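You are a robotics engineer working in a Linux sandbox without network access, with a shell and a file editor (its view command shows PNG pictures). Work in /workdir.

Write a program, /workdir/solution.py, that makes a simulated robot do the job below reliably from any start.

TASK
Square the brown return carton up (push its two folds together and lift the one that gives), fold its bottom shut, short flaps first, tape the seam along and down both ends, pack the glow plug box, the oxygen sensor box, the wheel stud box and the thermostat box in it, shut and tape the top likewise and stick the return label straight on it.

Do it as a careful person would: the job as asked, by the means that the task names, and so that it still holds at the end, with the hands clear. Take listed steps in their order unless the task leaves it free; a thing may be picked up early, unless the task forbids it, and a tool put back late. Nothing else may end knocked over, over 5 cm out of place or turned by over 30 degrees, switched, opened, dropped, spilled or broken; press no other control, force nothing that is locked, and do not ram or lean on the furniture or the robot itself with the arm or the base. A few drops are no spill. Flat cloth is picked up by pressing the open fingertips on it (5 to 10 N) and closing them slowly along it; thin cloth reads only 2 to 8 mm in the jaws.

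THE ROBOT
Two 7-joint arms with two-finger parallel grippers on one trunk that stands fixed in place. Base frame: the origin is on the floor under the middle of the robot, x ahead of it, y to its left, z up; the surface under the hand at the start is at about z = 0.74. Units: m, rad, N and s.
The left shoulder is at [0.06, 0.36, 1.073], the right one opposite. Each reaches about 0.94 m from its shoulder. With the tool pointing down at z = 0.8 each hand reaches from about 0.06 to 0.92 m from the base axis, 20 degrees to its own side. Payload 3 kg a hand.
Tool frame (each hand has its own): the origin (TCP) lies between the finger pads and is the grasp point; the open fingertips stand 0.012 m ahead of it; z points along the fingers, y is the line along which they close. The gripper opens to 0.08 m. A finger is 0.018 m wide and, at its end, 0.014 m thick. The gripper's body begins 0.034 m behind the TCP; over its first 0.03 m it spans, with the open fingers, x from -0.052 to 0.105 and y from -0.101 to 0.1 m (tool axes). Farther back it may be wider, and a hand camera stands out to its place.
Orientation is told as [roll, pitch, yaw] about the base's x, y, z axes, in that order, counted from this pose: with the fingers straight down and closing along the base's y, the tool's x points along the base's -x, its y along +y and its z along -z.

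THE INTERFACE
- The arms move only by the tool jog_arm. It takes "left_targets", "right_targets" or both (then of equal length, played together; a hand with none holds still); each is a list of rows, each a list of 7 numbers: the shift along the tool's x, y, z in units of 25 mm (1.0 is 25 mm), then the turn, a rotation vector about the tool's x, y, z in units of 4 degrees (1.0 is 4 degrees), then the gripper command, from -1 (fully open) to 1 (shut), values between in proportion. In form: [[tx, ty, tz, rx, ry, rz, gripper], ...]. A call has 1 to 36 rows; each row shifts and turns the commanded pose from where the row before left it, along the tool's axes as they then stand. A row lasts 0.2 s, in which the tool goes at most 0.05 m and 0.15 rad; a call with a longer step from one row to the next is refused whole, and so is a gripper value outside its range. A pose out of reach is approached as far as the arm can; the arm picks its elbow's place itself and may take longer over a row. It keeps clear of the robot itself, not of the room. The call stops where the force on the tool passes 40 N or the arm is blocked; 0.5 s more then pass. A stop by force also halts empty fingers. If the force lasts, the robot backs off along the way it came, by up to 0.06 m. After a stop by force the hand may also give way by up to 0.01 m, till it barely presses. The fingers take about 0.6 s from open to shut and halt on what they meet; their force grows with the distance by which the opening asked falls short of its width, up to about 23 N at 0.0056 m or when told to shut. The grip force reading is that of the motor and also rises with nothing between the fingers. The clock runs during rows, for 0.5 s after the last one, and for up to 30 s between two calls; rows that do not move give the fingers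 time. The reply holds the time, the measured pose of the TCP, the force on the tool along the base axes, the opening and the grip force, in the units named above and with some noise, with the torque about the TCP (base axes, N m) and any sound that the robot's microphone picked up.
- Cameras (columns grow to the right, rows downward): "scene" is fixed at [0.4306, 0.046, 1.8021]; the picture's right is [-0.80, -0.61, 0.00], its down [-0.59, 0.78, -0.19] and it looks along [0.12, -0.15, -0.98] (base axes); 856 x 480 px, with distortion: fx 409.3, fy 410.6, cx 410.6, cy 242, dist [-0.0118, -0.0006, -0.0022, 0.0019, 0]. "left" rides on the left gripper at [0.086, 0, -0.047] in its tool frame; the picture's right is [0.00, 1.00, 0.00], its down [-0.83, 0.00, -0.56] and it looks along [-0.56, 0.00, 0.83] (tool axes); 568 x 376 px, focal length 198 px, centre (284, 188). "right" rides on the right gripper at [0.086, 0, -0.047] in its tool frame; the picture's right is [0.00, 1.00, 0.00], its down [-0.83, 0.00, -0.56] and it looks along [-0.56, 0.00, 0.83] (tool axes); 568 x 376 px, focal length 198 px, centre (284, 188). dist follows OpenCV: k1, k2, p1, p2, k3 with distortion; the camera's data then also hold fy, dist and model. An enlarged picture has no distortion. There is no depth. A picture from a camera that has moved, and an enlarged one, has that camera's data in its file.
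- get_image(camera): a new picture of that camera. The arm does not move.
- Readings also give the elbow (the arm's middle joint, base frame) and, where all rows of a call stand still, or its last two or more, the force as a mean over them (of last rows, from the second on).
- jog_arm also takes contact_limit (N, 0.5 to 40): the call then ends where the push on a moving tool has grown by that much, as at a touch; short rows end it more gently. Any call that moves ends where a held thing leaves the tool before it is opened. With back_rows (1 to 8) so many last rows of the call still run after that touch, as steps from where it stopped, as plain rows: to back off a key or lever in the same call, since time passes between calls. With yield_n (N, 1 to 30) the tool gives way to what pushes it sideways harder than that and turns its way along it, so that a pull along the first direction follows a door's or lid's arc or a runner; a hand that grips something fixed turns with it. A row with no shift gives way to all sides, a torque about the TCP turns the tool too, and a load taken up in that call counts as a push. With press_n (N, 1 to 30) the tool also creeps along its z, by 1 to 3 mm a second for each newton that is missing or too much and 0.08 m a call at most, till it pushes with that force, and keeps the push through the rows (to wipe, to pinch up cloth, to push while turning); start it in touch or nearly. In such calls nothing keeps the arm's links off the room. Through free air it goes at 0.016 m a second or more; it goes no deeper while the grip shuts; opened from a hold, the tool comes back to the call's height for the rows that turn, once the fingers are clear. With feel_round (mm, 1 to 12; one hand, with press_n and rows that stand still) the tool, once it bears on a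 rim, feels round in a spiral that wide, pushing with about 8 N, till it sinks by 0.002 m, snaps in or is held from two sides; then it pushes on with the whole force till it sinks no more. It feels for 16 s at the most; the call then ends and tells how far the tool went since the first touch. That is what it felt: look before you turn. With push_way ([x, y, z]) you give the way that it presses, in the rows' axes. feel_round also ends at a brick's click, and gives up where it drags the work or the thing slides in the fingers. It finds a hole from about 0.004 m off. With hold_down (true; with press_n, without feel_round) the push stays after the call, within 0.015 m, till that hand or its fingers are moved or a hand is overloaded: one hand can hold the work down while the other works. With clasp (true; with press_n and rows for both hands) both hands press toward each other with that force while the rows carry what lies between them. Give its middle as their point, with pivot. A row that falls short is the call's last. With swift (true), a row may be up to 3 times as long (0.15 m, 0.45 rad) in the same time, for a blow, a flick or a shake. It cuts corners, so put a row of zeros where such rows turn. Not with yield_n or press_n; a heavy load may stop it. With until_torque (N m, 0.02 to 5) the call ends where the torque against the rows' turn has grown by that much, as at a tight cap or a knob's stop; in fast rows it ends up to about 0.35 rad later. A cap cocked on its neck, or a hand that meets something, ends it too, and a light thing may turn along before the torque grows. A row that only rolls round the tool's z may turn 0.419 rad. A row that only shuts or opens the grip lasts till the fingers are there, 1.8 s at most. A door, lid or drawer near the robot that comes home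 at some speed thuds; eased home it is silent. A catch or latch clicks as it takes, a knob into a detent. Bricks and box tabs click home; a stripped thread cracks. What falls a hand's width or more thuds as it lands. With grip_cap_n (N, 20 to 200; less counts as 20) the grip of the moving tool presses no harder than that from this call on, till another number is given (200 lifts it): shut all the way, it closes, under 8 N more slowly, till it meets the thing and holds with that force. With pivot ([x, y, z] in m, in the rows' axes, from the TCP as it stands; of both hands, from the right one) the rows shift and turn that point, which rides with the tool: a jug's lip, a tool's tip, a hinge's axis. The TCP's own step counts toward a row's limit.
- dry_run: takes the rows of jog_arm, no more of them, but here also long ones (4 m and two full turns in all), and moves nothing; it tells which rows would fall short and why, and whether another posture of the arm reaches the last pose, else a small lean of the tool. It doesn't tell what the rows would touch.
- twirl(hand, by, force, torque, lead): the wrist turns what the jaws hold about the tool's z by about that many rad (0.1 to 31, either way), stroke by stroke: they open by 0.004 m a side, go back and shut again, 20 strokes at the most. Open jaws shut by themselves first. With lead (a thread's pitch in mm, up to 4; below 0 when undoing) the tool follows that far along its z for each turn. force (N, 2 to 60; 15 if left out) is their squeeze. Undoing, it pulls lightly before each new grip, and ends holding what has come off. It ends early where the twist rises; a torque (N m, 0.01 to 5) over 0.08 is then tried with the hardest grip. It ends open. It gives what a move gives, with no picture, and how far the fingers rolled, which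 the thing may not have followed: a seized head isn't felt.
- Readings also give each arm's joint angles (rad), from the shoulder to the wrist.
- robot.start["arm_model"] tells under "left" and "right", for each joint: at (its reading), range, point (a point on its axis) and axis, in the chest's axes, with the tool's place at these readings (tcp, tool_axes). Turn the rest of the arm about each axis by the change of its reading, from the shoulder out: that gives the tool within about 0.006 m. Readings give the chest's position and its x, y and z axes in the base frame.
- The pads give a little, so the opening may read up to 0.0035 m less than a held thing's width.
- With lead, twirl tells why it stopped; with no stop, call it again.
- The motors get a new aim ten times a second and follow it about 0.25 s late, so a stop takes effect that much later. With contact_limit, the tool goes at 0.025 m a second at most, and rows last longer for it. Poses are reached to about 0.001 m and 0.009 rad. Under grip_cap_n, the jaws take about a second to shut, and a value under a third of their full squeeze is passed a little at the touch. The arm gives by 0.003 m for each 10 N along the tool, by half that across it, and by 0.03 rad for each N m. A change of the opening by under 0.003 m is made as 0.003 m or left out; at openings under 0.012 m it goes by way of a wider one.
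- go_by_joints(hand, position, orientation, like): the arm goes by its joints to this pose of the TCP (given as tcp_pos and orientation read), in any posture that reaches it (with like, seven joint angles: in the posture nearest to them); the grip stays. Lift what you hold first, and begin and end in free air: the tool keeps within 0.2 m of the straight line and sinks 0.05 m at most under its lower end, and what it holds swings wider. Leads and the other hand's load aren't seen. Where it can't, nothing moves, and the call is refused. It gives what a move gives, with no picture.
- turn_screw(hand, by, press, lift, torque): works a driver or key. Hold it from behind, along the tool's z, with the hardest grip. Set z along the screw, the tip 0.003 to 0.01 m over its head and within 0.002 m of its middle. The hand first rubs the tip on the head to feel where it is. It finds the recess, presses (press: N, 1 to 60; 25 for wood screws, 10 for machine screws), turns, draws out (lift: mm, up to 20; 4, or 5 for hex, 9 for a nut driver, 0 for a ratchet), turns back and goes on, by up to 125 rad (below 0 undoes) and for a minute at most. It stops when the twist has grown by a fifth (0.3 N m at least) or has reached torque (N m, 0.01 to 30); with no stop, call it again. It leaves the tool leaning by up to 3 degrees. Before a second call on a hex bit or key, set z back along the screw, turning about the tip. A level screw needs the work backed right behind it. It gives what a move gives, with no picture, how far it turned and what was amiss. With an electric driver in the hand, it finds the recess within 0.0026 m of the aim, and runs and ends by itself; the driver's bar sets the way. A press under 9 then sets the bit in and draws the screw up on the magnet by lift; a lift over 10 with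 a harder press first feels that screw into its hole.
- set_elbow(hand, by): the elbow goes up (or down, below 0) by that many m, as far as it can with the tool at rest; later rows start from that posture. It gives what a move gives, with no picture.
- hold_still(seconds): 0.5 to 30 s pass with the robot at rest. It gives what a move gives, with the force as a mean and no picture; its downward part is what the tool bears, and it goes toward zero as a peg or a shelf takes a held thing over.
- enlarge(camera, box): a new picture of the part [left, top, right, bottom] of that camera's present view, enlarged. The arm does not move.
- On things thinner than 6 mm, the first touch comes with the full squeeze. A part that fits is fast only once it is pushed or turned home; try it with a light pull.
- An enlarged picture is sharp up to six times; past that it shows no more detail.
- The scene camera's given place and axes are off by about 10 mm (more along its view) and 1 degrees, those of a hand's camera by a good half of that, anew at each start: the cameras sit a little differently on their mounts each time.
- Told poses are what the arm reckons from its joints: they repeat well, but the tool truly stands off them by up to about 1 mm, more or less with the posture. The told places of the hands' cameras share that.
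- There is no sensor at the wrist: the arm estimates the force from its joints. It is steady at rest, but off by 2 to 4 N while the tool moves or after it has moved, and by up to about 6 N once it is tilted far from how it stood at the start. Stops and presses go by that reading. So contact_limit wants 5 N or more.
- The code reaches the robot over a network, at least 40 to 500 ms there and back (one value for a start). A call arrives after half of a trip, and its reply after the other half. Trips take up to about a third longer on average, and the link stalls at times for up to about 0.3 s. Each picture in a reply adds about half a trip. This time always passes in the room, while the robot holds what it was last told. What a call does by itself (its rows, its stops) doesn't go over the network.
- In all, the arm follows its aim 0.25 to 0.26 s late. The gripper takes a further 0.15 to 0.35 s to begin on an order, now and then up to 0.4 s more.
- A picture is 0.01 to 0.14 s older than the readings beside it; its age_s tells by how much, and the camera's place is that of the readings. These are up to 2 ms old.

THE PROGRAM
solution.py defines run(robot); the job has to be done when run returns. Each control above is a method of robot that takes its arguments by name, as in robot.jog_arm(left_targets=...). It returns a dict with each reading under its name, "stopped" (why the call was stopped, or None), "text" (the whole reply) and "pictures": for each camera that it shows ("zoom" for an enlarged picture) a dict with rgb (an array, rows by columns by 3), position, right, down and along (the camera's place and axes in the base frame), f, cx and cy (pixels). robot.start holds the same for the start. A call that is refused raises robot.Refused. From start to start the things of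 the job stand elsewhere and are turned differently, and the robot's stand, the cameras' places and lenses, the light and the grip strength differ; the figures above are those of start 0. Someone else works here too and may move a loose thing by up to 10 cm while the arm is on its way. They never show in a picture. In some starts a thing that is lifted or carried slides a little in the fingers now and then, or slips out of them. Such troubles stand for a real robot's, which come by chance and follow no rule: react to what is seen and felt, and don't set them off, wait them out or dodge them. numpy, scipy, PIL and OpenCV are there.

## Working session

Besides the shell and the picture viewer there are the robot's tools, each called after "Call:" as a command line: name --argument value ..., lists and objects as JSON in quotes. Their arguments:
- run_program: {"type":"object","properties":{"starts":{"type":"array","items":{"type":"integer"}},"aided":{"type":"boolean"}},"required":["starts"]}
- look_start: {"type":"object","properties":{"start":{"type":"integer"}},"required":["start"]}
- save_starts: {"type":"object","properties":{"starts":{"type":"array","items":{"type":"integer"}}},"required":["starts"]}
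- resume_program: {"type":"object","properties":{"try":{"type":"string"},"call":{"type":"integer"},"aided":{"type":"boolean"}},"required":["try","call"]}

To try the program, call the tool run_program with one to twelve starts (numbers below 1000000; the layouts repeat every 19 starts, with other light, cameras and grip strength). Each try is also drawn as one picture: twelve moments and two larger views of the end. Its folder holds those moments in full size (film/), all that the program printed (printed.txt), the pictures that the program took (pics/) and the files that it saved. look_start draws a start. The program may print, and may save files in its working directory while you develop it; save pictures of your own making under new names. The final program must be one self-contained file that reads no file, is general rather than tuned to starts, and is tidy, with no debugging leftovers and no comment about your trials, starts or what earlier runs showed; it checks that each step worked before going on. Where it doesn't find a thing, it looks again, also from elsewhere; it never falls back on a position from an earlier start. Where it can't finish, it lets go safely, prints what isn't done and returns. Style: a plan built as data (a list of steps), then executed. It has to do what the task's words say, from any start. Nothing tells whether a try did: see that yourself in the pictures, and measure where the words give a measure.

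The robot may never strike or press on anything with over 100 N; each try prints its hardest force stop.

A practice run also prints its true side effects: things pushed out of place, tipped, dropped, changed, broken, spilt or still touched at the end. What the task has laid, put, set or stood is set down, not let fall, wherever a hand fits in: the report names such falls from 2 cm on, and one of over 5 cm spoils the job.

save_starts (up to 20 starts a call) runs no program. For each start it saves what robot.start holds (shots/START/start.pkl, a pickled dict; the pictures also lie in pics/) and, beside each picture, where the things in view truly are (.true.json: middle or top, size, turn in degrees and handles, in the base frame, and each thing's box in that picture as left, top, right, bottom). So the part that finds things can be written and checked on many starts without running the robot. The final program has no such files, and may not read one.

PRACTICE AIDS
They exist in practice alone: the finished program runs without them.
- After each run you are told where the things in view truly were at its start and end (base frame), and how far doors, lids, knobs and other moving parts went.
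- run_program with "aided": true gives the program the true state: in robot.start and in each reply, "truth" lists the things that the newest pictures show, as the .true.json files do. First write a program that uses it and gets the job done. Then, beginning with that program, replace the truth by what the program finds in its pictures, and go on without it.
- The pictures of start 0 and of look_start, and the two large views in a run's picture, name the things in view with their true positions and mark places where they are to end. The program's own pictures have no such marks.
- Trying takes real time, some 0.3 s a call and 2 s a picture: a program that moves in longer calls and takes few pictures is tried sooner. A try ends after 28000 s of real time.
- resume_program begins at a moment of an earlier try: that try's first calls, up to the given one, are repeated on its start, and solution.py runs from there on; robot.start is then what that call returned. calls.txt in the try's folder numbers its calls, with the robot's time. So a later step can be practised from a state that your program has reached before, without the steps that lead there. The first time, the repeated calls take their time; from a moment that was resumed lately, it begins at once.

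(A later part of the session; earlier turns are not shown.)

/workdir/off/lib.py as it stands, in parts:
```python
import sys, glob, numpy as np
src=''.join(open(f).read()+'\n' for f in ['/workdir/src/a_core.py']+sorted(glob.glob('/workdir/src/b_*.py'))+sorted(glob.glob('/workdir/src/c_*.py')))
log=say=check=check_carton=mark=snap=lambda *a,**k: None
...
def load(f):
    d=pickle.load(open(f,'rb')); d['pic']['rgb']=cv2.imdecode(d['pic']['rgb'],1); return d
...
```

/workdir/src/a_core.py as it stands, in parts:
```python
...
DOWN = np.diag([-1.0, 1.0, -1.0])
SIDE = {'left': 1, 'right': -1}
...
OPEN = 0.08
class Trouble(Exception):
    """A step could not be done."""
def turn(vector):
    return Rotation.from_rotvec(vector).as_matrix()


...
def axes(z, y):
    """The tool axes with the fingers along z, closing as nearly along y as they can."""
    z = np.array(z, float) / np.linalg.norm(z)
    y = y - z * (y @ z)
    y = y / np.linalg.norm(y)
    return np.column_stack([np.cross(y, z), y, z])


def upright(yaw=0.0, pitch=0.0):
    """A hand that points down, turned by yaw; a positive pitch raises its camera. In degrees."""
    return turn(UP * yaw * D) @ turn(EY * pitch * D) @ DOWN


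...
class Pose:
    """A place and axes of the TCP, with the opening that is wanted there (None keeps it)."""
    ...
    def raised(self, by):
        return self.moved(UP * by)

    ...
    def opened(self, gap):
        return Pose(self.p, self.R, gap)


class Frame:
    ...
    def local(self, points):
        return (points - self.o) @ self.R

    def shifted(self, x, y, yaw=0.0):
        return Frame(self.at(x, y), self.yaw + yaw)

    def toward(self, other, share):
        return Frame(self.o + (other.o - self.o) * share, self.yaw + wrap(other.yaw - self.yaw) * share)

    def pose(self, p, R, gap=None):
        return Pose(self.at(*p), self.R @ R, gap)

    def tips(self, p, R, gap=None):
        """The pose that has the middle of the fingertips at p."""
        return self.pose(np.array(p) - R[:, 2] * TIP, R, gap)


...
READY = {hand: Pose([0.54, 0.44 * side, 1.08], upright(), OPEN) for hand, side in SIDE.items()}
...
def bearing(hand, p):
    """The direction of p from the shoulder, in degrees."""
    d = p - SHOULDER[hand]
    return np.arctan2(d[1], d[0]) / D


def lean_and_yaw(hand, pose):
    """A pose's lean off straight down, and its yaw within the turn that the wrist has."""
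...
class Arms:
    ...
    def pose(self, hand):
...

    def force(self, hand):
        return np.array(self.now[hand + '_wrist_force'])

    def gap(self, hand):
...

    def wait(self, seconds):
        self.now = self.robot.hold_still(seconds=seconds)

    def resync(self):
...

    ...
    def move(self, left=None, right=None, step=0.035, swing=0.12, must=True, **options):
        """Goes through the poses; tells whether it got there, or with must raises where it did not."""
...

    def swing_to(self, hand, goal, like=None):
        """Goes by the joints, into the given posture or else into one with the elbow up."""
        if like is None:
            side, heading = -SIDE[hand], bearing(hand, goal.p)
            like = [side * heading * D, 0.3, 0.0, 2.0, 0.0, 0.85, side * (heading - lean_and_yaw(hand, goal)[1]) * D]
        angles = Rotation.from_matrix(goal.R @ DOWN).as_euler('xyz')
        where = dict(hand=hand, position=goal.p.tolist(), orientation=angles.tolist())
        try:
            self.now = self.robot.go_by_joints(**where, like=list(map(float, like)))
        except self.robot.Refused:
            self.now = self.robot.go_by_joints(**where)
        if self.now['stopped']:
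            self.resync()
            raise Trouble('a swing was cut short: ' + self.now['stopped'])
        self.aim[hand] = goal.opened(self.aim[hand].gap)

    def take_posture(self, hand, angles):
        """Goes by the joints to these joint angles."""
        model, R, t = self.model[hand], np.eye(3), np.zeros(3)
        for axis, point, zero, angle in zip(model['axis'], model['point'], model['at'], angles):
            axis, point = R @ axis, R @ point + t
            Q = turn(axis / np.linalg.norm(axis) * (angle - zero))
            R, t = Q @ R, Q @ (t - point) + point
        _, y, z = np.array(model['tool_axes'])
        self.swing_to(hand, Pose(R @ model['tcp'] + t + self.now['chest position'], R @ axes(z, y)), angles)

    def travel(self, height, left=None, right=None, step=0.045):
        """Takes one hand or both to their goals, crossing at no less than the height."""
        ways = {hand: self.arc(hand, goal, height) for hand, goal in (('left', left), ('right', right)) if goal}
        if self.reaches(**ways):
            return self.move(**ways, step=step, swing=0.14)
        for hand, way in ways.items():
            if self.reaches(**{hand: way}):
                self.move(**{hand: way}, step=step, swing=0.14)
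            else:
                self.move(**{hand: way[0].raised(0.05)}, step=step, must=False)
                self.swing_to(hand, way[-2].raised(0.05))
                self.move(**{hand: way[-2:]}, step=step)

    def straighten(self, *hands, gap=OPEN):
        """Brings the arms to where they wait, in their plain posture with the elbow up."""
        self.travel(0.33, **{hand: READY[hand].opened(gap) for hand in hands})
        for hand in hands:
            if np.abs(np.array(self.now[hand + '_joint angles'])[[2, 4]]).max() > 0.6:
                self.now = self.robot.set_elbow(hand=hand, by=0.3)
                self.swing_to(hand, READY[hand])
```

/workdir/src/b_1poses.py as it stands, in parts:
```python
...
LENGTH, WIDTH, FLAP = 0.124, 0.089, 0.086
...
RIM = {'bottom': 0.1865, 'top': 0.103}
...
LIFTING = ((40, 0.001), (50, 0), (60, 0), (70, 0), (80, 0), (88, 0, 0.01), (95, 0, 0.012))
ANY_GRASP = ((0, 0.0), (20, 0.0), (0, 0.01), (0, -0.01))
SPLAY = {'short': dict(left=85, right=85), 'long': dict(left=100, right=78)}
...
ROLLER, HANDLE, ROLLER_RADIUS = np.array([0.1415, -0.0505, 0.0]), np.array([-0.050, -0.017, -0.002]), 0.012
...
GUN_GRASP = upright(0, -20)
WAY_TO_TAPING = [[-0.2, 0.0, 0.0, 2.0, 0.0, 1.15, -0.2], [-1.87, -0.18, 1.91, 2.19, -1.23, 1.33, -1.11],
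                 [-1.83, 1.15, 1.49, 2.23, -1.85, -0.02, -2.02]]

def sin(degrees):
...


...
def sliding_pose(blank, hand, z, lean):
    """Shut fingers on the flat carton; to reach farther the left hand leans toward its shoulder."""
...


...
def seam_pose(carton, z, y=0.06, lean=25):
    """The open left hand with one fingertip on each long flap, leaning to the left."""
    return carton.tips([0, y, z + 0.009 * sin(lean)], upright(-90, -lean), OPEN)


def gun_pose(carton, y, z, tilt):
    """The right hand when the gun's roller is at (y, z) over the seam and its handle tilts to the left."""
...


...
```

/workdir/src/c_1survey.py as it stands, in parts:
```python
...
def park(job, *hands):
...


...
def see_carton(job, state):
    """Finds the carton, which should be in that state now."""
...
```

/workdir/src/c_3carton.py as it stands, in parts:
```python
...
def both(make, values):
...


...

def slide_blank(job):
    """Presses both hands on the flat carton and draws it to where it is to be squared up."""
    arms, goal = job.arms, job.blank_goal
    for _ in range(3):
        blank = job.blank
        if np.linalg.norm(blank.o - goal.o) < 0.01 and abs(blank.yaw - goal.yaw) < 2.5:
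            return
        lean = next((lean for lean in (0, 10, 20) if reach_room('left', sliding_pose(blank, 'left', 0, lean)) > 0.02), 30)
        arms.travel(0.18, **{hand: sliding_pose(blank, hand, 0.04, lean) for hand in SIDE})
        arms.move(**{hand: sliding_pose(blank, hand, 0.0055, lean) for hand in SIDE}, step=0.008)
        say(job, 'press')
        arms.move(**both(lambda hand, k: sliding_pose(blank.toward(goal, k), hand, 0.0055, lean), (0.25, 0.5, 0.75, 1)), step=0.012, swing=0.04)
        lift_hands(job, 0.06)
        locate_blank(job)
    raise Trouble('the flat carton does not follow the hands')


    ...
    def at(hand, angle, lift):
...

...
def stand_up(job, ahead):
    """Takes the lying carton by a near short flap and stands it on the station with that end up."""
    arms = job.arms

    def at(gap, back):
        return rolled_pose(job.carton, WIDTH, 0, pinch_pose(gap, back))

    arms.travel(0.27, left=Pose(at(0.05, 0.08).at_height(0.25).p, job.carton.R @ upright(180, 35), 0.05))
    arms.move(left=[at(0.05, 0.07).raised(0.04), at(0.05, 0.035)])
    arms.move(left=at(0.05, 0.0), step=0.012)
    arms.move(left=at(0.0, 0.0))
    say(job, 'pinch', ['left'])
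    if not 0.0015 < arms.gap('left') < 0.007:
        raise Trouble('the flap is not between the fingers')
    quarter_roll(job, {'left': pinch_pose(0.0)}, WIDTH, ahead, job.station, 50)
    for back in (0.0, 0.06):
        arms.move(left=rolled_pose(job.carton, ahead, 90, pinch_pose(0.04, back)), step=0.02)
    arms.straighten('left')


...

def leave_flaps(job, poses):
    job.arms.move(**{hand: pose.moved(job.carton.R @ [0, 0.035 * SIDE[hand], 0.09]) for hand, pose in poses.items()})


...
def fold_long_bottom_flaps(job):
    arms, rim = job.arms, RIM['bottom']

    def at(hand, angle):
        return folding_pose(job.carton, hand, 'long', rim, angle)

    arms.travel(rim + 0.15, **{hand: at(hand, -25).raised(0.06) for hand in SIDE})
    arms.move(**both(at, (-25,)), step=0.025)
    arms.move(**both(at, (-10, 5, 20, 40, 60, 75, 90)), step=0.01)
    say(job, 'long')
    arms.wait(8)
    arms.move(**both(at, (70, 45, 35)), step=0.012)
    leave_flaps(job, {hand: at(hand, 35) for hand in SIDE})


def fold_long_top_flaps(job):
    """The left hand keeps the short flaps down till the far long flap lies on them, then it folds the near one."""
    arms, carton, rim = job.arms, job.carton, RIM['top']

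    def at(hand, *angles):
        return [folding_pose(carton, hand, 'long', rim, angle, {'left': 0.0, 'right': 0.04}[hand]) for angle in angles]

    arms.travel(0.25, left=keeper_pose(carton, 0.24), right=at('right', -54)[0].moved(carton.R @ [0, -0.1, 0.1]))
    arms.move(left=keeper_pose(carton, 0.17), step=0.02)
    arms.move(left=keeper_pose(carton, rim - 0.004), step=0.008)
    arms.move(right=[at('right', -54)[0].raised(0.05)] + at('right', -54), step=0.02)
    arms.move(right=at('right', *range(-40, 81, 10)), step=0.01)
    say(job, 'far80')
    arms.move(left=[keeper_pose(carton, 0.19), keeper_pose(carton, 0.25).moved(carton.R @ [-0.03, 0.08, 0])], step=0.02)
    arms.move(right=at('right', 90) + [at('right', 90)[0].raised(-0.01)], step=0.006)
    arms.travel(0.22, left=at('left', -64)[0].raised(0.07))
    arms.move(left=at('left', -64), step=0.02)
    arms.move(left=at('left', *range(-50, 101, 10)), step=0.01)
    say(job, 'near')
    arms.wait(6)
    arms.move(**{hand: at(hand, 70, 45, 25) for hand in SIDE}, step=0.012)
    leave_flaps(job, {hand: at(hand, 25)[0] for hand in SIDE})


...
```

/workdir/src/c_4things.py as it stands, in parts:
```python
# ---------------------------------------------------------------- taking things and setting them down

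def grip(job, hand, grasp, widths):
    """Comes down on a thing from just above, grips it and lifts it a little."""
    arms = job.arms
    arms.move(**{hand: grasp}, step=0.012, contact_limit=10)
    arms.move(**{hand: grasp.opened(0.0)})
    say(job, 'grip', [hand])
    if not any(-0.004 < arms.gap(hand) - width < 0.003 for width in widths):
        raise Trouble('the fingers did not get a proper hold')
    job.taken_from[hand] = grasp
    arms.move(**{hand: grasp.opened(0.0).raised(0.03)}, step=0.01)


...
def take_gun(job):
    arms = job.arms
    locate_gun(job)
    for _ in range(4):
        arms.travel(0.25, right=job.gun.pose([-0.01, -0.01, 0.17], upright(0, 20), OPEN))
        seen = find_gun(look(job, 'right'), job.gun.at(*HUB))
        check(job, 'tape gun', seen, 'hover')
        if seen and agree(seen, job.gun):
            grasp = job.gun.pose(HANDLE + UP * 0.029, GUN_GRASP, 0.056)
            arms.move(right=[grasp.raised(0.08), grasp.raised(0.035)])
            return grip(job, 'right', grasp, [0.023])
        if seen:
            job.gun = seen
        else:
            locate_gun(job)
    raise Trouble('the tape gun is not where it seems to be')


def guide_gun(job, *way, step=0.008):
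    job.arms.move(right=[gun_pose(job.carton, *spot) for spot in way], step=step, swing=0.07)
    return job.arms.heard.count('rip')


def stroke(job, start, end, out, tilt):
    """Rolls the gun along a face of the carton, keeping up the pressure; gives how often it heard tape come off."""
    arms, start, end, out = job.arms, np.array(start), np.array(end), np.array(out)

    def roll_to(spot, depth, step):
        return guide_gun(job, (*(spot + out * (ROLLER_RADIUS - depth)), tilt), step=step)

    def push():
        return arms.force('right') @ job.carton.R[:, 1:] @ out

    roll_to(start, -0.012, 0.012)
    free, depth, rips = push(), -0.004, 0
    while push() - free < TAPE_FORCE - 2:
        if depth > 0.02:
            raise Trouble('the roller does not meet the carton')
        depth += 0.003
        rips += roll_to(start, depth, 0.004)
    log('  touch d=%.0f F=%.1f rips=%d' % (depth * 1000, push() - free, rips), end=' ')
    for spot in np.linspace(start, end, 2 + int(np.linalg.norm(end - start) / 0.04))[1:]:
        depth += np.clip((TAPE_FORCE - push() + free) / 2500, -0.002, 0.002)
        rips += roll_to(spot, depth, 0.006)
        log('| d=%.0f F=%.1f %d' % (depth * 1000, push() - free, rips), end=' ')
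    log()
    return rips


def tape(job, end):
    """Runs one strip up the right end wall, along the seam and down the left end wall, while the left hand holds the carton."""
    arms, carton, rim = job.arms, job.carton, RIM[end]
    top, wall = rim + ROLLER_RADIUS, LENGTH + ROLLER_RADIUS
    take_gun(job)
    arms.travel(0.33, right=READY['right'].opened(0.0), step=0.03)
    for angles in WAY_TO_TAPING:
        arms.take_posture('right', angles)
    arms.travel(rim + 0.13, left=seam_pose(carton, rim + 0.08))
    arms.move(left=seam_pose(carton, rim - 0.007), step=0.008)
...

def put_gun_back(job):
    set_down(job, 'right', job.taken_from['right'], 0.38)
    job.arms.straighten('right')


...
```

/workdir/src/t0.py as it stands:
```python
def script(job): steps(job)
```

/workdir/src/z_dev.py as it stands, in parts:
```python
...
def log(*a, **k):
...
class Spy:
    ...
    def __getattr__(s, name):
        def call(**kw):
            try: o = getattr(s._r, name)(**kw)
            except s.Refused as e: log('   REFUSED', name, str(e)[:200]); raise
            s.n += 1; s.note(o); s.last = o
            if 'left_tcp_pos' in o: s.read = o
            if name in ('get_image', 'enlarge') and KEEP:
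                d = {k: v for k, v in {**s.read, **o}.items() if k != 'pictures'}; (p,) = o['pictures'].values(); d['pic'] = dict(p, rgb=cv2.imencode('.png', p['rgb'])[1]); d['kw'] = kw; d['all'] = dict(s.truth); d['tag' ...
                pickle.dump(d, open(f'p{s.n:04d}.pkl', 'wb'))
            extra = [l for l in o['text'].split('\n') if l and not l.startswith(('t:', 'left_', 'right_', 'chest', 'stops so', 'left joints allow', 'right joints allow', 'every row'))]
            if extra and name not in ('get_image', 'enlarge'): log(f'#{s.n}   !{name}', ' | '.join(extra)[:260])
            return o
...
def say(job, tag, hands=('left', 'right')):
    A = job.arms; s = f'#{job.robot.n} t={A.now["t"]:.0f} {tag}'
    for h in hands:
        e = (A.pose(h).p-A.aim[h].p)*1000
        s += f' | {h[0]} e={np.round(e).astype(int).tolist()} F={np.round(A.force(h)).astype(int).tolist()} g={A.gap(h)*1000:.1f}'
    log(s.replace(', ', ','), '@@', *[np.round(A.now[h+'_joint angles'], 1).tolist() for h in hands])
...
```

```bash
cd /workdir/src; python3 - <<'E'
s=open('a_core.py').read()
a=s.index('    def swing_to'); b=s.index('    def travel')
s=s[:a]+'''    def swing_to(self, hand, goal, like=None):
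        """Goes by the joints, into the given posture or else into one with the elbow up; tells whether there was a way."""
        if like is None:
            side, heading = -SIDE[hand], bearing(hand, goal.p)
            like = [side * heading * D, 0.3, 0.0, 2.0, 0.0, 0.85, side * (heading - lean_and_yaw(hand, goal)[1]) * D]
        angles = Rotation.from_matrix(goal.R @ DOWN).as_euler('xyz')
        try:
            self.now = self.robot.go_by_joints(hand=hand, position=goal.p.tolist(), orientation=angles.tolist(), like=list(map(float, like)))
        except self.robot.Refused:
            return False
        if self.now['stopped']:
            self.resync()
            raise Trouble('a swing was cut short: ' + self.now['stopped'])
        self.aim[hand] = goal.opened(self.aim[hand].gap)
        return True

    def pose_at(self, hand, angles):
        model, R, t = self.model[hand], np.eye(3), np.zeros(3)
        for axis, point, zero, angle in zip(model['axis'], model['point'], model['at'], angles):
            axis, point = R @ axis, R @ point + t
            Q = turn(axis / np.linalg.norm(axis) * (angle - zero))
            R, t = Q @ R, Q @ (t - point) + point
        _, y, z = np.array(model['tool_axes'])
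        return Pose(R @ model['tcp'] + t + self.now['chest position'], R @ axes(z, y))

    def take_posture(self, hand, angles):
        """Goes by the joints to these joint angles, in shorter swings if a long one is refused."""
        if not self.swing_to(hand, self.pose_at(hand, angles), angles):
            if np.abs(self.joints(hand) - angles).max() < 0.3:
                raise Trouble(f'the {hand} arm finds no way into its posture')
            self.take_posture(hand, (self.joints(hand) + angles) / 2)
            self.take_posture(hand, angles)
        log('   posture', np.round(self.joints(hand), 2))

'''+s[b:]
s=s.replace('''                self.swing_to(hand, way[-2].raised(0.05))
''','''                if not self.swing_to(hand, way[-2].raised(0.05)):
                    raise Trouble(f'the {hand} hand finds no way to its goal')
''')
s=s.replace("np.abs(np.array(self.now[hand + '_joint angles'])[[2, 4]])","np.abs(self.joints(hand)[[2, 4]])")
s=s.replace('''    def wait(self''','''    def joints(self, hand):
        return np.array(self.now[hand + '_joint angles'])

    def wait(self''')
open('a_core.py','w').write(s)

s=open('c_3carton.py').read()
s=s.replace('''def slide_blank(job):''','''def bear_down(job, force, most, *hands):
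    """Lowers the hands till each presses with about that force; gives how far each went."""
    arms, sunk = job.arms, dict.fromkeys(hands, 0.0)
    free = {hand: arms.force(hand)[2] for hand in hands}
    while True:
        missing = {hand: force - arms.force(hand)[2] + free[hand] for hand in hands}
        steps = {hand: min(0.003, lack / 3500) for hand, lack in missing.items() if lack > 2}
        if not steps:
            return sunk
        sunk = {hand: sunk[hand] + steps.get(hand, 0) for hand in hands}
        if max(sunk.values()) > most:
            raise Trouble('there is nothing firm under the fingers')
        arms.move(**{hand: arms.aim[hand].raised(-step) for hand, step in steps.items()})


def slide_blank(job):''')
s=s.replace('''        arms.move(**{hand: sliding_pose(blank, hand, 0.0055, lean) for hand in SIDE}, step=0.008)
        say(job, 'press')
        arms.move(**both(lambda hand, k: sliding_pose(blank.toward(goal, k), hand, 0.0055, lean), (0.25, 0.5, 0.75, 1)), step=0.012, swing=0.04)
''','''        arms.move(**{hand: sliding_pose(blank, hand, 0.018, lean) for hand in SIDE}, step=0.008)
        sunk = bear_down(job, 12, 0.02, *SIDE)
        say(job, f'press {np.round(list(sunk.values()), 3)}')
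        arms.move(**both(lambda hand, k: sliding_pose(blank.toward(goal, k), hand, 0.018 - sunk[hand], lean), (0.25, 0.5, 0.75, 1)),
                  step=0.012, swing=0.04)
''')
open('c_3carton.py','w').write(s)

s=open('c_4things.py').read()
s=s.replace("def grip(job, hand, grasp, widths):","def grip(job, hand, grasp, widths, force=GENTLE):")
s=s.replace("    arms.move(**{hand: grasp.opened(0.0)})\n","    arms.move(**{hand: grasp.opened(0.0)}, grip_cap_n=force)\n")
s=s.replace("grasp, [0.023])","grasp, [0.023], FIRM)")
s=s.replace("# ---------------------------------------------------------------- taking things and setting them down\n","# ---------------------------------------------------------------- taking things and setting them down\n\n")
open('c_4things.py','w').write(s)
s=open('b_1poses.py').read()
s=s.replace("ANY_GRASP =","GENTLE, FIRM, TAPE_FORCE = 20, 200, 9\nANY_GRASP =",1)
open('b_1poses.py','w').write(s)
s=open('c_3carton.py').read()
s=s.replace("    arms.move(left=at(0.0, 0.0))\n","    arms.move(left=at(0.0, 0.0), grip_cap_n=FIRM)\n")
open('c_3carton.py','w').write(s)
s=open('z_dev.py').read()
s=s.replace("g={A.gap(h)*1000:.1f}'","g={A.gap(h)*1000:.1f}' + (f'/{A.now[h+\"_gripper_force\"]:.0f}' if 0.001 < A.gap(h) < 0.07 else '')")
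open('z_dev.py','w').write(s)
E
cat > R <<'E'
#!/usr/bin/env python3
# R run call 'script body' : build a resume program
import sys,pickle,os,glob
run,call,body=sys.argv[1:4]
st=pickle.load(open(f'/workdir/runs/{run}/job{call}.pkl','rb'))
open('/workdir/src/tr.py','w').write(f'STATE = {st!r}\ndef script(job):\n    A = arms = job.arms\n'+''.join('    '+l+'\n' for l in body.split('\n')))
os.system('/workdir/src/B tr.py')
E
chmod +x R; ./R 071_start38 140 "steps(job, 7)"
```

```text
(no output)
```

Call:
resume_program --try "071_start38" --call 140 --aided true

```text
start 38: the program ran to its end; ended at 359 s after 58 calls; force stops 0; side effects: pr carton back bottom is still touched; pr carton front bottom is still touched; pr gun is still touched; picture: runs/072_start38/film.png
truly, at the start (base frame, m): brown return carton middle [0.6, -0.165, 0.742], turned -90.0 degrees; glow plug box middle [0.655, 0.221, 0.754], turned 79.0 degrees; brown return carton inside top [0.555, -0.165, 0.828], turned -90.0 degrees; oxygen sensor box middle [0.597, 0.029, 0.762], turned 47.0 degrees; wheel stud box middle [0.492, 0.152, 0.76], turned 50.0 degrees; thermostat box middle [0.486, 0.035, 0.765], turned 131.0 degrees; return label middle [0.705, 0.095, 0.815], turned -90.0 degrees; brown return carton back bottom flap middle [0.506, -0.335, 0.752], turned to 0.0 degrees (shut 90.0, open 0.0); brown return carton back wall middle [0.6, -0.335, 0.752], turned to 178.0 degrees (shut 90.0, open 0.0); brown return carton front bottom flap middle [0.506, -0.165, 0.742], turned to 0.0 degrees (shut 90.0, open 0.0); brown return carton back top flap middle [0.694, -0.335, 0.752], turned to 0.0 degrees (shut 90.0, open 0.0); brown return carton left bottom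 flap middle [0.51, -0.13, 0.749], turned to 0.0 degrees (shut 90.0, open 0.0); brown return carton left wall middle [0.6, -0.13, 0.749], turned to 2.0 degrees (shut 90.0, open 0.0); brown return carton front top flap middle [0.694, -0.165, 0.742], turned to 0.0 degrees (shut 90.0, open 0.0); brown return carton left top flap middle [0.69, -0.13, 0.749], turned to 0.0 degrees (shut 90.0, open 0.0); label feeder middle [0.731, 0.095, 0.777], turned -90.0 degrees
truly, at the end (base frame, m): brown return carton middle [0.495, -0.248, 0.876], turned -75.0 degrees; glow plug box middle [0.655, 0.221, 0.754], turned 79.0 degrees; brown return carton inside top [0.579, -0.225, 0.921], turned -75.0 degrees; oxygen sensor box middle [0.78, 0.241, 0.762], turned 47.0 degrees; wheel stud box middle [0.492, 0.152, 0.76], turned 50.0 degrees; thermostat box middle [0.54, 0.24, 0.765], turned 131.0 degrees; return label middle [0.705, 0.095, 0.815], turned -90.0 degrees; brown return carton front bottom flap middle [0.537, -0.236, 0.927], turned to 90.3 degrees (shut 90.0, open 0.0); brown return carton back bottom flap middle [0.623, -0.22, 0.927], turned to 90.3 degrees (shut 90.0, open 0.0); brown return carton left bottom flap middle [0.558, -0.153, 0.923], turned to 90.2 degrees (shut 90.0, open 0.0); red tape gun middle [0.513, -0.004, 1.004], turned -78.0 degrees; brown return carton right bottom flap middle [0.602, -0.304, 0.922], turned to 91.0 degrees (shut 90.0, open 0.0); brown return carton back wall middle [0.665, -0.209, 0.876], turned to 92.3 degrees (shut 90.0, open 0.0); brown return carton left wall middle [0.548, -0.111, 0.876], turned to 87.7 degrees (shut 90.0, open 0.0); brown return carton right wall middle [0.611, -0.346, 0.876], turned to 87.7 degrees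 (shut 90.0, open 0.0); brown return carton front top flap middle [0.496, -0.248, 0.783], turned to 0.4 degrees (shut 90.0, open 0.0)
truly, parts that move: brown return carton back bottom flap turns from 90 (shut) to 0 (open) degrees: 0 at the start, 0 to 90.3 on the way, 90.3 at the end; brown return carton back wall turns from 90 (shut) to 0 (open) degrees: 178 at the start, 45.5 to 178 on the way, 92.3 at the end; brown return carton front bottom flap turns from 90 (shut) to 0 (open) degrees: 0 at the start, 0 to 90.3 on the way, 90.3 at the end; brown return carton back top flap turns from 90 (shut) to 0 (open) degrees: 0 at the start, -0.1 to 1.2 on the way, 1.2 at the end; brown return carton left bottom flap turns from 90 (shut) to 0 (open) degrees: 0 at the start, -1.2 to 145 on the way, 90.2 at the end; brown return carton left wall turns from 90 (shut) to 0 (open) degrees: 2 at the start, 2 to 134.5 on the way, 87.7 at the end; brown return carton front top flap turns from 90 (shut) to 0 (open) degrees: 0 at the start, 0 to 1 on the way, 0.4 at the end; brown return carton left top flap turns from 90 (shut) to 0 (open) degrees: 0 at the start, 0 to 0 on the way, -0 at the end
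```

```bash
cd /workdir; dev/LL
```

```text
##### 072_start38
== 7 tape the bottom @ 2 t=256.2
#11 t=268 grip | r e=[-1,0,-1] F=[0,2,4] g=22.1/28
   posture [-0.34 -0.    0.14  2.    0.    1.15 -0.2 ]
   REFUSED go_by_joints it found no way there; nothing moved
   posture [-1.03 -0.09  0.95  2.09 -0.62  1.24 -0.65]
   posture [-1.78 -0.22  1.81  2.19 -1.19  1.29 -1.12]
   posture [-1.78 -0.22  1.81  2.19 -1.19  1.29 -1.12]
   posture [-1.83  1.11  1.48  2.22 -1.87 -0.05 -1.97]
#21 t=295 hold | l e=[2,-1,10] F=[0,2,15] g=78.6 | r e=[0,0,0] F=[-2,1,0] g=22.1/27
@ 21 t=294.7
#26   !jog_arm heard: rip
  touch d=8 F=7.5 rips=1 #28   !jog_arm heard: rip
| d=9 F=3.5 2 
#30   !jog_arm heard: rip
  touch d=-1 F=13.5 rips=0 #32   !jog_arm heard: rip
| d=-3 F=8.8 1 #33   !jog_arm heard: rip
| d=-3 F=10.2 2 #34   !jog_arm heard: rip
| d=-3 F=10.6 3 
  touch d=-1 F=13.0 rips=0 #39   !jog_arm heard: rip
| d=-3 F=7.3 1 #40   !jog_arm heard: rip
| d=-2 F=10.8 2 #41   !jog_arm heard: rip
| d=-3 F=9.1 3 #42   !jog_arm heard: rip
| d=-3 F=8.9 4 
#45 t=348 pin | l e=[1,0,10] F=[-1,3,16] g=79.8 | r e=[0,0,0] F=[-3,3,-1] g=22.1/29
#48   !jog_arm heard: rip
#50   !jog_arm heard: rip
~~~~^^^^^^^^^^^
<run_path>.Trouble: the roller does not meet the carton

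#57   S fail bbf=90 carton=[-82,1,136]/-75/90 fbf=90 lbf=90 lw=88 rbf=91 red=[-3,232,264]/-78/91
END 57 t=358
```

```bash
cd /workdir/src; python3 - <<'E'
s=open('c_4things.py').read()
a=s.index('def guide_gun'); b=s.index('def put_gun_back')
s=s[:a]+'''def guide_gun(job, *way, step=0.008):
    """Moves the roller through spots (y, z, tilt); tells whether tape was heard coming off."""
    job.arms.move(right=[gun_pose(job.carton, *spot) for spot in way], step=step, swing=0.07)
    return 'rip' in job.arms.heard


def tape_wall(job, side, start, end, tilt):
    """Presses the roller on an end wall till the tape takes, and rolls it from one height to another."""
    def roll_to(z, depth, step):
        return guide_gun(job, (side * (LENGTH + ROLLER_RADIUS - depth), z, tilt), step=step)

    roll_to(start, -0.012, 0.012)
    free = job.arms.force('right')
    for depth in np.arange(-0.005, 0.018, 0.0025):
        took = roll_to(start, depth, 0.004)
        if took or side * (job.arms.force('right') - free) @ job.carton.R[:, 1] > 6:
            break
    log('  wall d=%.1f F=%.1f' % (depth * 1000, side * (job.arms.force('right') - free) @ job.carton.R[:, 1]), took)
    took |= roll_to(start, depth + 0.002, 0.004)
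    return [took, roll_to(end, depth + 0.003, 0.006)]


def tape_seam(job, rim, start, end):
    """Rolls along the seam in short stretches, keeping up the pressure."""
    arms = job.arms
    z = rim + ROLLER_RADIUS + 0.012
    guide_gun(job, (start, z, 10))
    free = arms.force('right')[2]
    z -= bear_down(job, TAPE_FORCE, 0.03, 'right')['right']
    took = []
    for y in np.linspace(start, end, 4)[1:]:
        z -= np.clip((TAPE_FORCE - arms.force('right')[2] + free) / 3500, -0.002, 0.002)
        took.append(guide_gun(job, (y, z, 10), step=0.006))
        log('  seam z=%.1f F=%.1f' % ((z - rim - ROLLER_RADIUS) * 1000, arms.force('right')[2] - free), took[-1], end='')
    log()
    return took


def hold_carton(job, pose):
    job.arms.move(left=pose.raised(0.008), step=0.008)
    bear_down(job, 11, 0.025, 'left')
    say(job, 'hold', ['left'])


def tape(job, end):
    """Runs one strip up the right end wall, along the seam and down the left end wall, while the left hand holds the carton."""
    true_up(job, end)
    take_gun(job)
    arms, carton, rim = job.arms, job.carton, RIM[end]
    top, wall = rim + ROLLER_RADIUS, LENGTH + ROLLER_RADIUS
    arms.travel(0.33, right=READY['right'].opened(0.0), step=0.03)
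    for angles in WAY_TO_TAPING:
        arms.take_posture('right', angles)
    arms.travel(rim + 0.13, left=seam_pose(carton, rim + 0.08))
    hold_carton(job, seam_pose(carton, rim))
    guide_gun(job, (-0.20, 0.24, -30), (-wall - 0.03, rim + 0.02, -50), step=0.02)
    took = tape_wall(job, -1, rim - 0.042, rim - 0.006, -50)
    guide_gun(job, (-wall - 0.004, rim + 0.002, -50), (-wall, top + 0.012, -25))
    took += tape_seam(job, rim, -0.116, -0.01)
    over = [seam_pose(carton, rim + z, y, 0) for y, z in ((0.50, 0.24), (0.16, 0.22), (0.02, 0.15), (0.02, 0.03))]
    arms.move(left=[seam_pose(carton, rim + 0.04), over[0]])
    took += tape_seam(job, rim, -0.01, 0.116)
    guide_gun(job, (0.120, top + 0.01, 10), (wall, top + 0.007, 40), (wall + 0.01, rim + 0.004, 70))
    arms.move(left=over[1:])
    hold_carton(job, seam_pose(carton, rim, 0.02, 0))
    took += tape_wall(job, 1, rim - 0.008, rim - 0.043, 70)
    guide_gun(job, (wall + 0.015, rim - 0.043, 70), (wall + 0.05, rim - 0.01, 70), (wall + 0.12, rim + 0.02, 70), step=0.012)
    log('  heard', arms.heard, np.int32(took))
    arms.move(left=over[::-1])
    park(job, 'left')
    guide_gun(job, (wall + 0.06, rim + 0.07, 55), (0.08, 0.25, 10), step=0.03)
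    put_gun_back(job)
    if not all(took):
        raise Trouble('the tape did not take all along')


'''+s[b:]
open('c_4things.py','w').write(s)

s=open('c_3carton.py').read()
s=s.replace('''def leave_flaps(''','''def true_up(job, end):
    """Turns the standing carton back onto the station, if need be, by closing in on both end walls."""
    arms, (ahead, aside, _) = job.arms, job.station.local(job.carton.o)
    if abs(job.carton.yaw - job.station.yaw) < 3 and abs(aside) < 0.012:
        return
    goal = job.station.shifted(ahead, 0)

    def at(frame, off, z=RIM[end] - 0.025):
        return {hand: seam_pose(frame, z, side * (LENGTH + 0.008 + off), 25 * side) for hand, side in SIDE.items()}

    arms.travel(RIM[end] + 0.12, **at(job.carton, 0.025, RIM[end] + 0.03))
    arms.move(**at(job.carton, 0.012), step=0.02)
    for off in (0.005, 0.0, 0.015):
        arms.move(**at(goal, off), step=0.005, swing=0.04)
    leave_flaps(job, at(goal, 0.015))
    job.carton = goal
    see_carton(job, job.state)


def leave_flaps(''')
s=s.replace("""    arms, rim = job.arms, RIM['bottom']
""","""    true_up(job, 'bottom')
    arms, rim = job.arms, RIM['bottom']
""")
s=s.replace("""    arms, carton, rim = job.arms, job.carton, RIM['top']
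""","""    true_up(job, 'top')
    arms, carton, rim = job.arms, job.carton, RIM['top']
""")
open('c_3carton.py','w').write(s)
s=open('b_1poses.py').read()
s=s.replace('''    """The open left hand with one fingertip on each long flap, leaning to the left."""
    return carton.tips([0, y, z + 0.009 * sin(lean)], upright(-90, -lean), OPEN)''','''    """An open hand with one fingertip on each side of the seam, leaning to the left or, below 0, to the right."""
    return carton.tips([0, y, z + 0.009 * sin(abs(lean))], upright(90 if lean < 0 else -90, -abs(lean)), OPEN)''')
s=s.replace("[[-0.2, 0.0, 0.0, 2.0, 0.0, 1.15, -0.2], [-1.87, -0.18, 1.91, 2.19, -1.23, 1.33, -1.11],\n                 [","[[-0.2, 0.0, 0.0, 2.0, 0.0, 1.15, -0.2], [-1.03, -0.09, 0.95, 2.09, -0.62, 1.24, -0.65],\n                 [-1.8, -0.2, 1.83, 2.19, -1.2, 1.3, -1.11], [")
open('b_1poses.py','w').write(s)
s=open('a_core.py').read()
s=s.replace("        log('   posture', np.round(self.joints(hand), 2))\n","")
open('a_core.py','w').write(s)
s=open('z_dev.py').read()
s=s.replace("'every row'))]","'every row', 'heard: rip'))]")
s=s.replace("if extra and name not in ('get_image', 'enlarge'): log(f'#{s.n}   !{name}', ' | '.join(extra)[:260])","if extra and name not in ('get_image', 'enlarge', 'set_elbow'): log(f'#{s.n}   !{name}', ' | '.join(x.split('; the commanded')[0].replace('the force on the tool', 'F').replace('(the readings are from after the stop)', '') for x in extra)[:200])")
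open('z_dev.py','w').write(s)
E
./B t0.py
```

```text
(no output)
```

Call:
run_program --starts '[38,40]' --aided true

```text
start 38: the program ran to its end; ended at 700 s after 379 calls; force stops 0; side effects: none; picture: runs/073_start38/film.png
truly, at the start (base frame, m): brown return carton middle [0.6, -0.165, 0.742], turned -90.0 degrees; glow plug box middle [0.655, 0.221, 0.754], turned 79.0 degrees; brown return carton inside top [0.555, -0.165, 0.828], turned -90.0 degrees; oxygen sensor box middle [0.597, 0.029, 0.762], turned 47.0 degrees; wheel stud box middle [0.492, 0.152, 0.76], turned 50.0 degrees; thermostat box middle [0.486, 0.035, 0.765], turned 131.0 degrees; return label middle [0.705, 0.095, 0.815], turned -90.0 degrees; brown return carton back bottom flap middle [0.506, -0.335, 0.752], turned to 0.0 degrees (shut 90.0, open 0.0); brown return carton back wall middle [0.6, -0.335, 0.752], turned to 178.0 degrees (shut 90.0, open 0.0); brown return carton front bottom flap middle [0.506, -0.165, 0.742], turned to 0.0 degrees (shut 90.0, open 0.0); brown return carton back top flap middle [0.694, -0.335, 0.752], turned to 0.0 degrees (shut 90.0, open 0.0); brown return carton left bottom flap middle [0.51, -0.13, 0.749], turned to 0.0 degrees (shut 90.0, open 0.0); brown return carton left wall middle [0.6, -0.13, 0.749], turned to 2.0 degrees (shut 90.0, open 0.0); brown return carton front top flap middle [0.694, -0.165, 0.742], turned to 0.0 degrees (shut 90.0, open 0.0); brown return carton left top flap middle [0.69, -0.13, 0.749], turned to 0.0 degrees (shut 90.0, open 0.0); label feeder middle [0.731, 0.095, 0.777], turned -90.0 degrees
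truly, at the end (base frame, m): brown return carton middle [0.633, -0.181, 0.792], turned -84.0 degrees; glow plug box middle [0.552, -0.121, 0.761], turned -178.0 degrees; brown return carton inside top [0.547, -0.19, 0.748], turned -84.0 degrees; oxygen sensor box middle [0.55, -0.272, 0.77], turned 3.0 degrees; wheel stud box middle [0.526, -0.191, 0.764], turned -84.0 degrees; thermostat box middle [0.544, 0.24, 0.765], turned 131.0 degrees; return label middle [0.705, 0.095, 0.815], turned -90.0 degrees; brown return carton back top flap middle [0.426, -0.208, 0.868], turned to -54.1 degrees (shut 90.0, open 0.0); brown return carton left top flap middle [0.531, -0.042, 0.87], turned to -44.0 degrees (shut 90.0, open 0.0); brown return carton back wall middle [0.461, -0.204, 0.792], turned to 92.2 degrees (shut 90.0, open 0.0); brown return carton front top flap middle [0.663, -0.178, 0.874], turned to -43.4 degrees (shut 90.0, open 0.0); brown return carton right top flap middle [0.563, -0.345, 0.869], turned to -45.9 degrees (shut 90.0, open 0.0); brown return carton left wall middle [0.535, -0.071, 0.792], turned to 87.8 degrees (shut 90.0, open 0.0); brown return carton right wall middle [0.559, -0.314, 0.792], turned to 87.8 degrees (shut 90.0, open 0.0); brown return carton back bottom flap middle [0.504, -0.2, 0.742], turned to 90.2 degrees (shut 90.0, open 0.0); brown return carton right bottom flap middle [0.553, -0.271, 0.746], turned to 89.9 degrees (shut 90.0, open 0.0)
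truly, parts that move: brown return carton back bottom flap turns from 90 (shut) to 0 (open) degrees: 0 at the start, 0 to 90.3 on the way, 90.2 at the end; brown return carton back wall turns from 90 (shut) to 0 (open) degrees: 178 at the start, 47.3 to 178 on the way, 92.2 at the end; brown return carton front bottom flap turns from 90 (shut) to 0 (open) degrees: 0 at the start, 0 to 90.3 on the way, 90.2 at the end; brown return carton back top flap turns from 90 (shut) to 0 (open) degrees: 0 at the start, -97.8 to 2.2 on the way, -54.1 at the end; brown return carton left bottom flap turns from 90 (shut) to 0 (open) degrees: 0 at the start, -0.9 to 148.6 on the way, 89.9 at the end; brown return carton left wall turns from 90 (shut) to 0 (open) degrees: 2 at the start, 2 to 132.7 on the way, 87.8 at the end; brown return carton front top flap turns from 90 (shut) to 0 (open) degrees: 0 at the start, -78.6 to 1.1 on the way, -43.4 at the end; brown return carton left top flap turns from 90 (shut) to 0 (open) degrees: 0 at the start, -81.1 to 0.9 on the way, -44 at the end

start 40: the program ran to its end; ended at 745 s after 426 calls; force stops 0; side effects: none; picture: runs/073_start40/film.png
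truly, at the start (base frame, m): brown return carton middle [0.501, -0.104, 0.742], turned -84.0 degrees; glow plug box middle [0.536, 0.109, 0.754], turned -47.0 degrees; brown return carton inside top [0.456, -0.109, 0.828], turned -84.0 degrees; oxygen sensor box middle [0.714, 0.286, 0.762], turned 155.0 degrees; wheel stud box middle [0.445, 0.316, 0.76], turned 45.0 degrees; thermostat box middle [0.596, 0.247, 0.765], turned -112.0 degrees; return label middle [0.69, 0.112, 0.815], turned -97.0 degrees; brown return carton back top flap middle [0.612, -0.263, 0.752], turned to 0.0 degrees (shut 90.0, open 0.0); brown return carton front top flap middle [0.594, -0.094, 0.742], turned to 0.0 degrees (shut 90.0, open 0.0); brown return carton left top flap middle [0.586, -0.06, 0.749], turned to 0.0 degrees (shut 90.0, open 0.0); leaflet middle [0.925, -0.116, 0.873], turned -96.0 degrees; brown return carton back wall middle [0.519, -0.273, 0.752], turned to 178.0 degrees (shut 90.0, open 0.0); brown return carton left wall middle [0.497, -0.069, 0.749], turned to 2.0 degrees (shut 90.0, open 0.0); label feeder middle [0.716, 0.109, 0.777], turned -97.0 degrees; brown return carton left bottom flap middle [0.407, -0.079, 0.749], turned to 0.0 degrees (shut 90.0, open 0.0); brown return carton back bottom flap middle [0.426, -0.283, 0.752], turned to 0.0 degrees (shut 90.0, open 0.0)
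truly, at the end (base frame, m): brown return carton middle [0.68, -0.203, 0.792], turned -86.0 degrees; glow plug box middle [0.598, -0.138, 0.761], turned -179.0 degrees; brown return carton inside top [0.594, -0.209, 0.748], turned -86.0 degrees; oxygen sensor box middle [0.593, -0.281, 0.77], turned 3.0 degrees; wheel stud box middle [0.571, -0.208, 0.764], turned -87.0 degrees; thermostat box middle [0.639, -0.203, 0.768], turned 94.0 degrees; return label middle [0.69, 0.112, 0.815], turned -97.0 degrees; brown return carton front top flap middle [0.647, -0.206, 0.87], turned to 51.2 degrees (shut 90.0, open 0.0); brown return carton back top flap middle [0.47, -0.223, 0.865], turned to -59.8 degrees (shut 90.0, open 0.0); brown return carton right top flap middle [0.597, -0.291, 0.842], turned to 85.7 degrees (shut 90.0, open 0.0); brown return carton left top flap middle [0.59, -0.134, 0.84], turned to 88.9 degrees (shut 90.0, open 0.0); brown return carton back wall middle [0.507, -0.221, 0.792], turned to 92.3 degrees (shut 90.0, open 0.0); brown return carton left wall middle [0.586, -0.091, 0.792], turned to 87.7 degrees (shut 90.0, open 0.0); brown return carton right wall middle [0.601, -0.334, 0.792], turned to 87.7 degrees (shut 90.0, open 0.0); brown return carton front bottom flap middle [0.637, -0.206, 0.742], turned to 90.0 degrees (shut 90.0, open 0.0); brown return carton left bottom flap middle [0.59, -0.134, 0.745], turned to 89.7 degrees (shut 90.0, open 0.0)
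truly, parts that move: brown return carton back top flap turns from 90 (shut) to 0 (open) degrees: 0 at the start, -101.1 to 2.5 on the way, -59.8 at the end; brown return carton front top flap turns from 90 (shut) to 0 (open) degrees: 0 at the start, -78.8 to 90.3 on the way, 51.2 at the end; brown return carton left top flap turns from 90 (shut) to 0 (open) degrees: 0 at the start, -81.6 to 106.1 on the way, 88.9 at the end; brown return carton back wall turns from 90 (shut) to 0 (open) degrees: 178 at the start, 45.7 to 178 on the way, 92.3 at the end; brown return carton left wall turns from 90 (shut) to 0 (open) degrees: 2 at the start, 2 to 134.3 on the way, 87.7 at the end; brown return carton left bottom flap turns from 90 (shut) to 0 (open) degrees: 0 at the start, -0.7 to 144.9 on the way, 89.7 at the end; brown return carton back bottom flap turns from 90 (shut) to 0 (open) degrees: 0 at the start, 0 to 90.3 on the way, 90 at the end; brown return carton front bottom flap turns from 90 (shut) to 0 (open) degrees: 0 at the start, 0 to 90.3 on the way, 90 at the end
```

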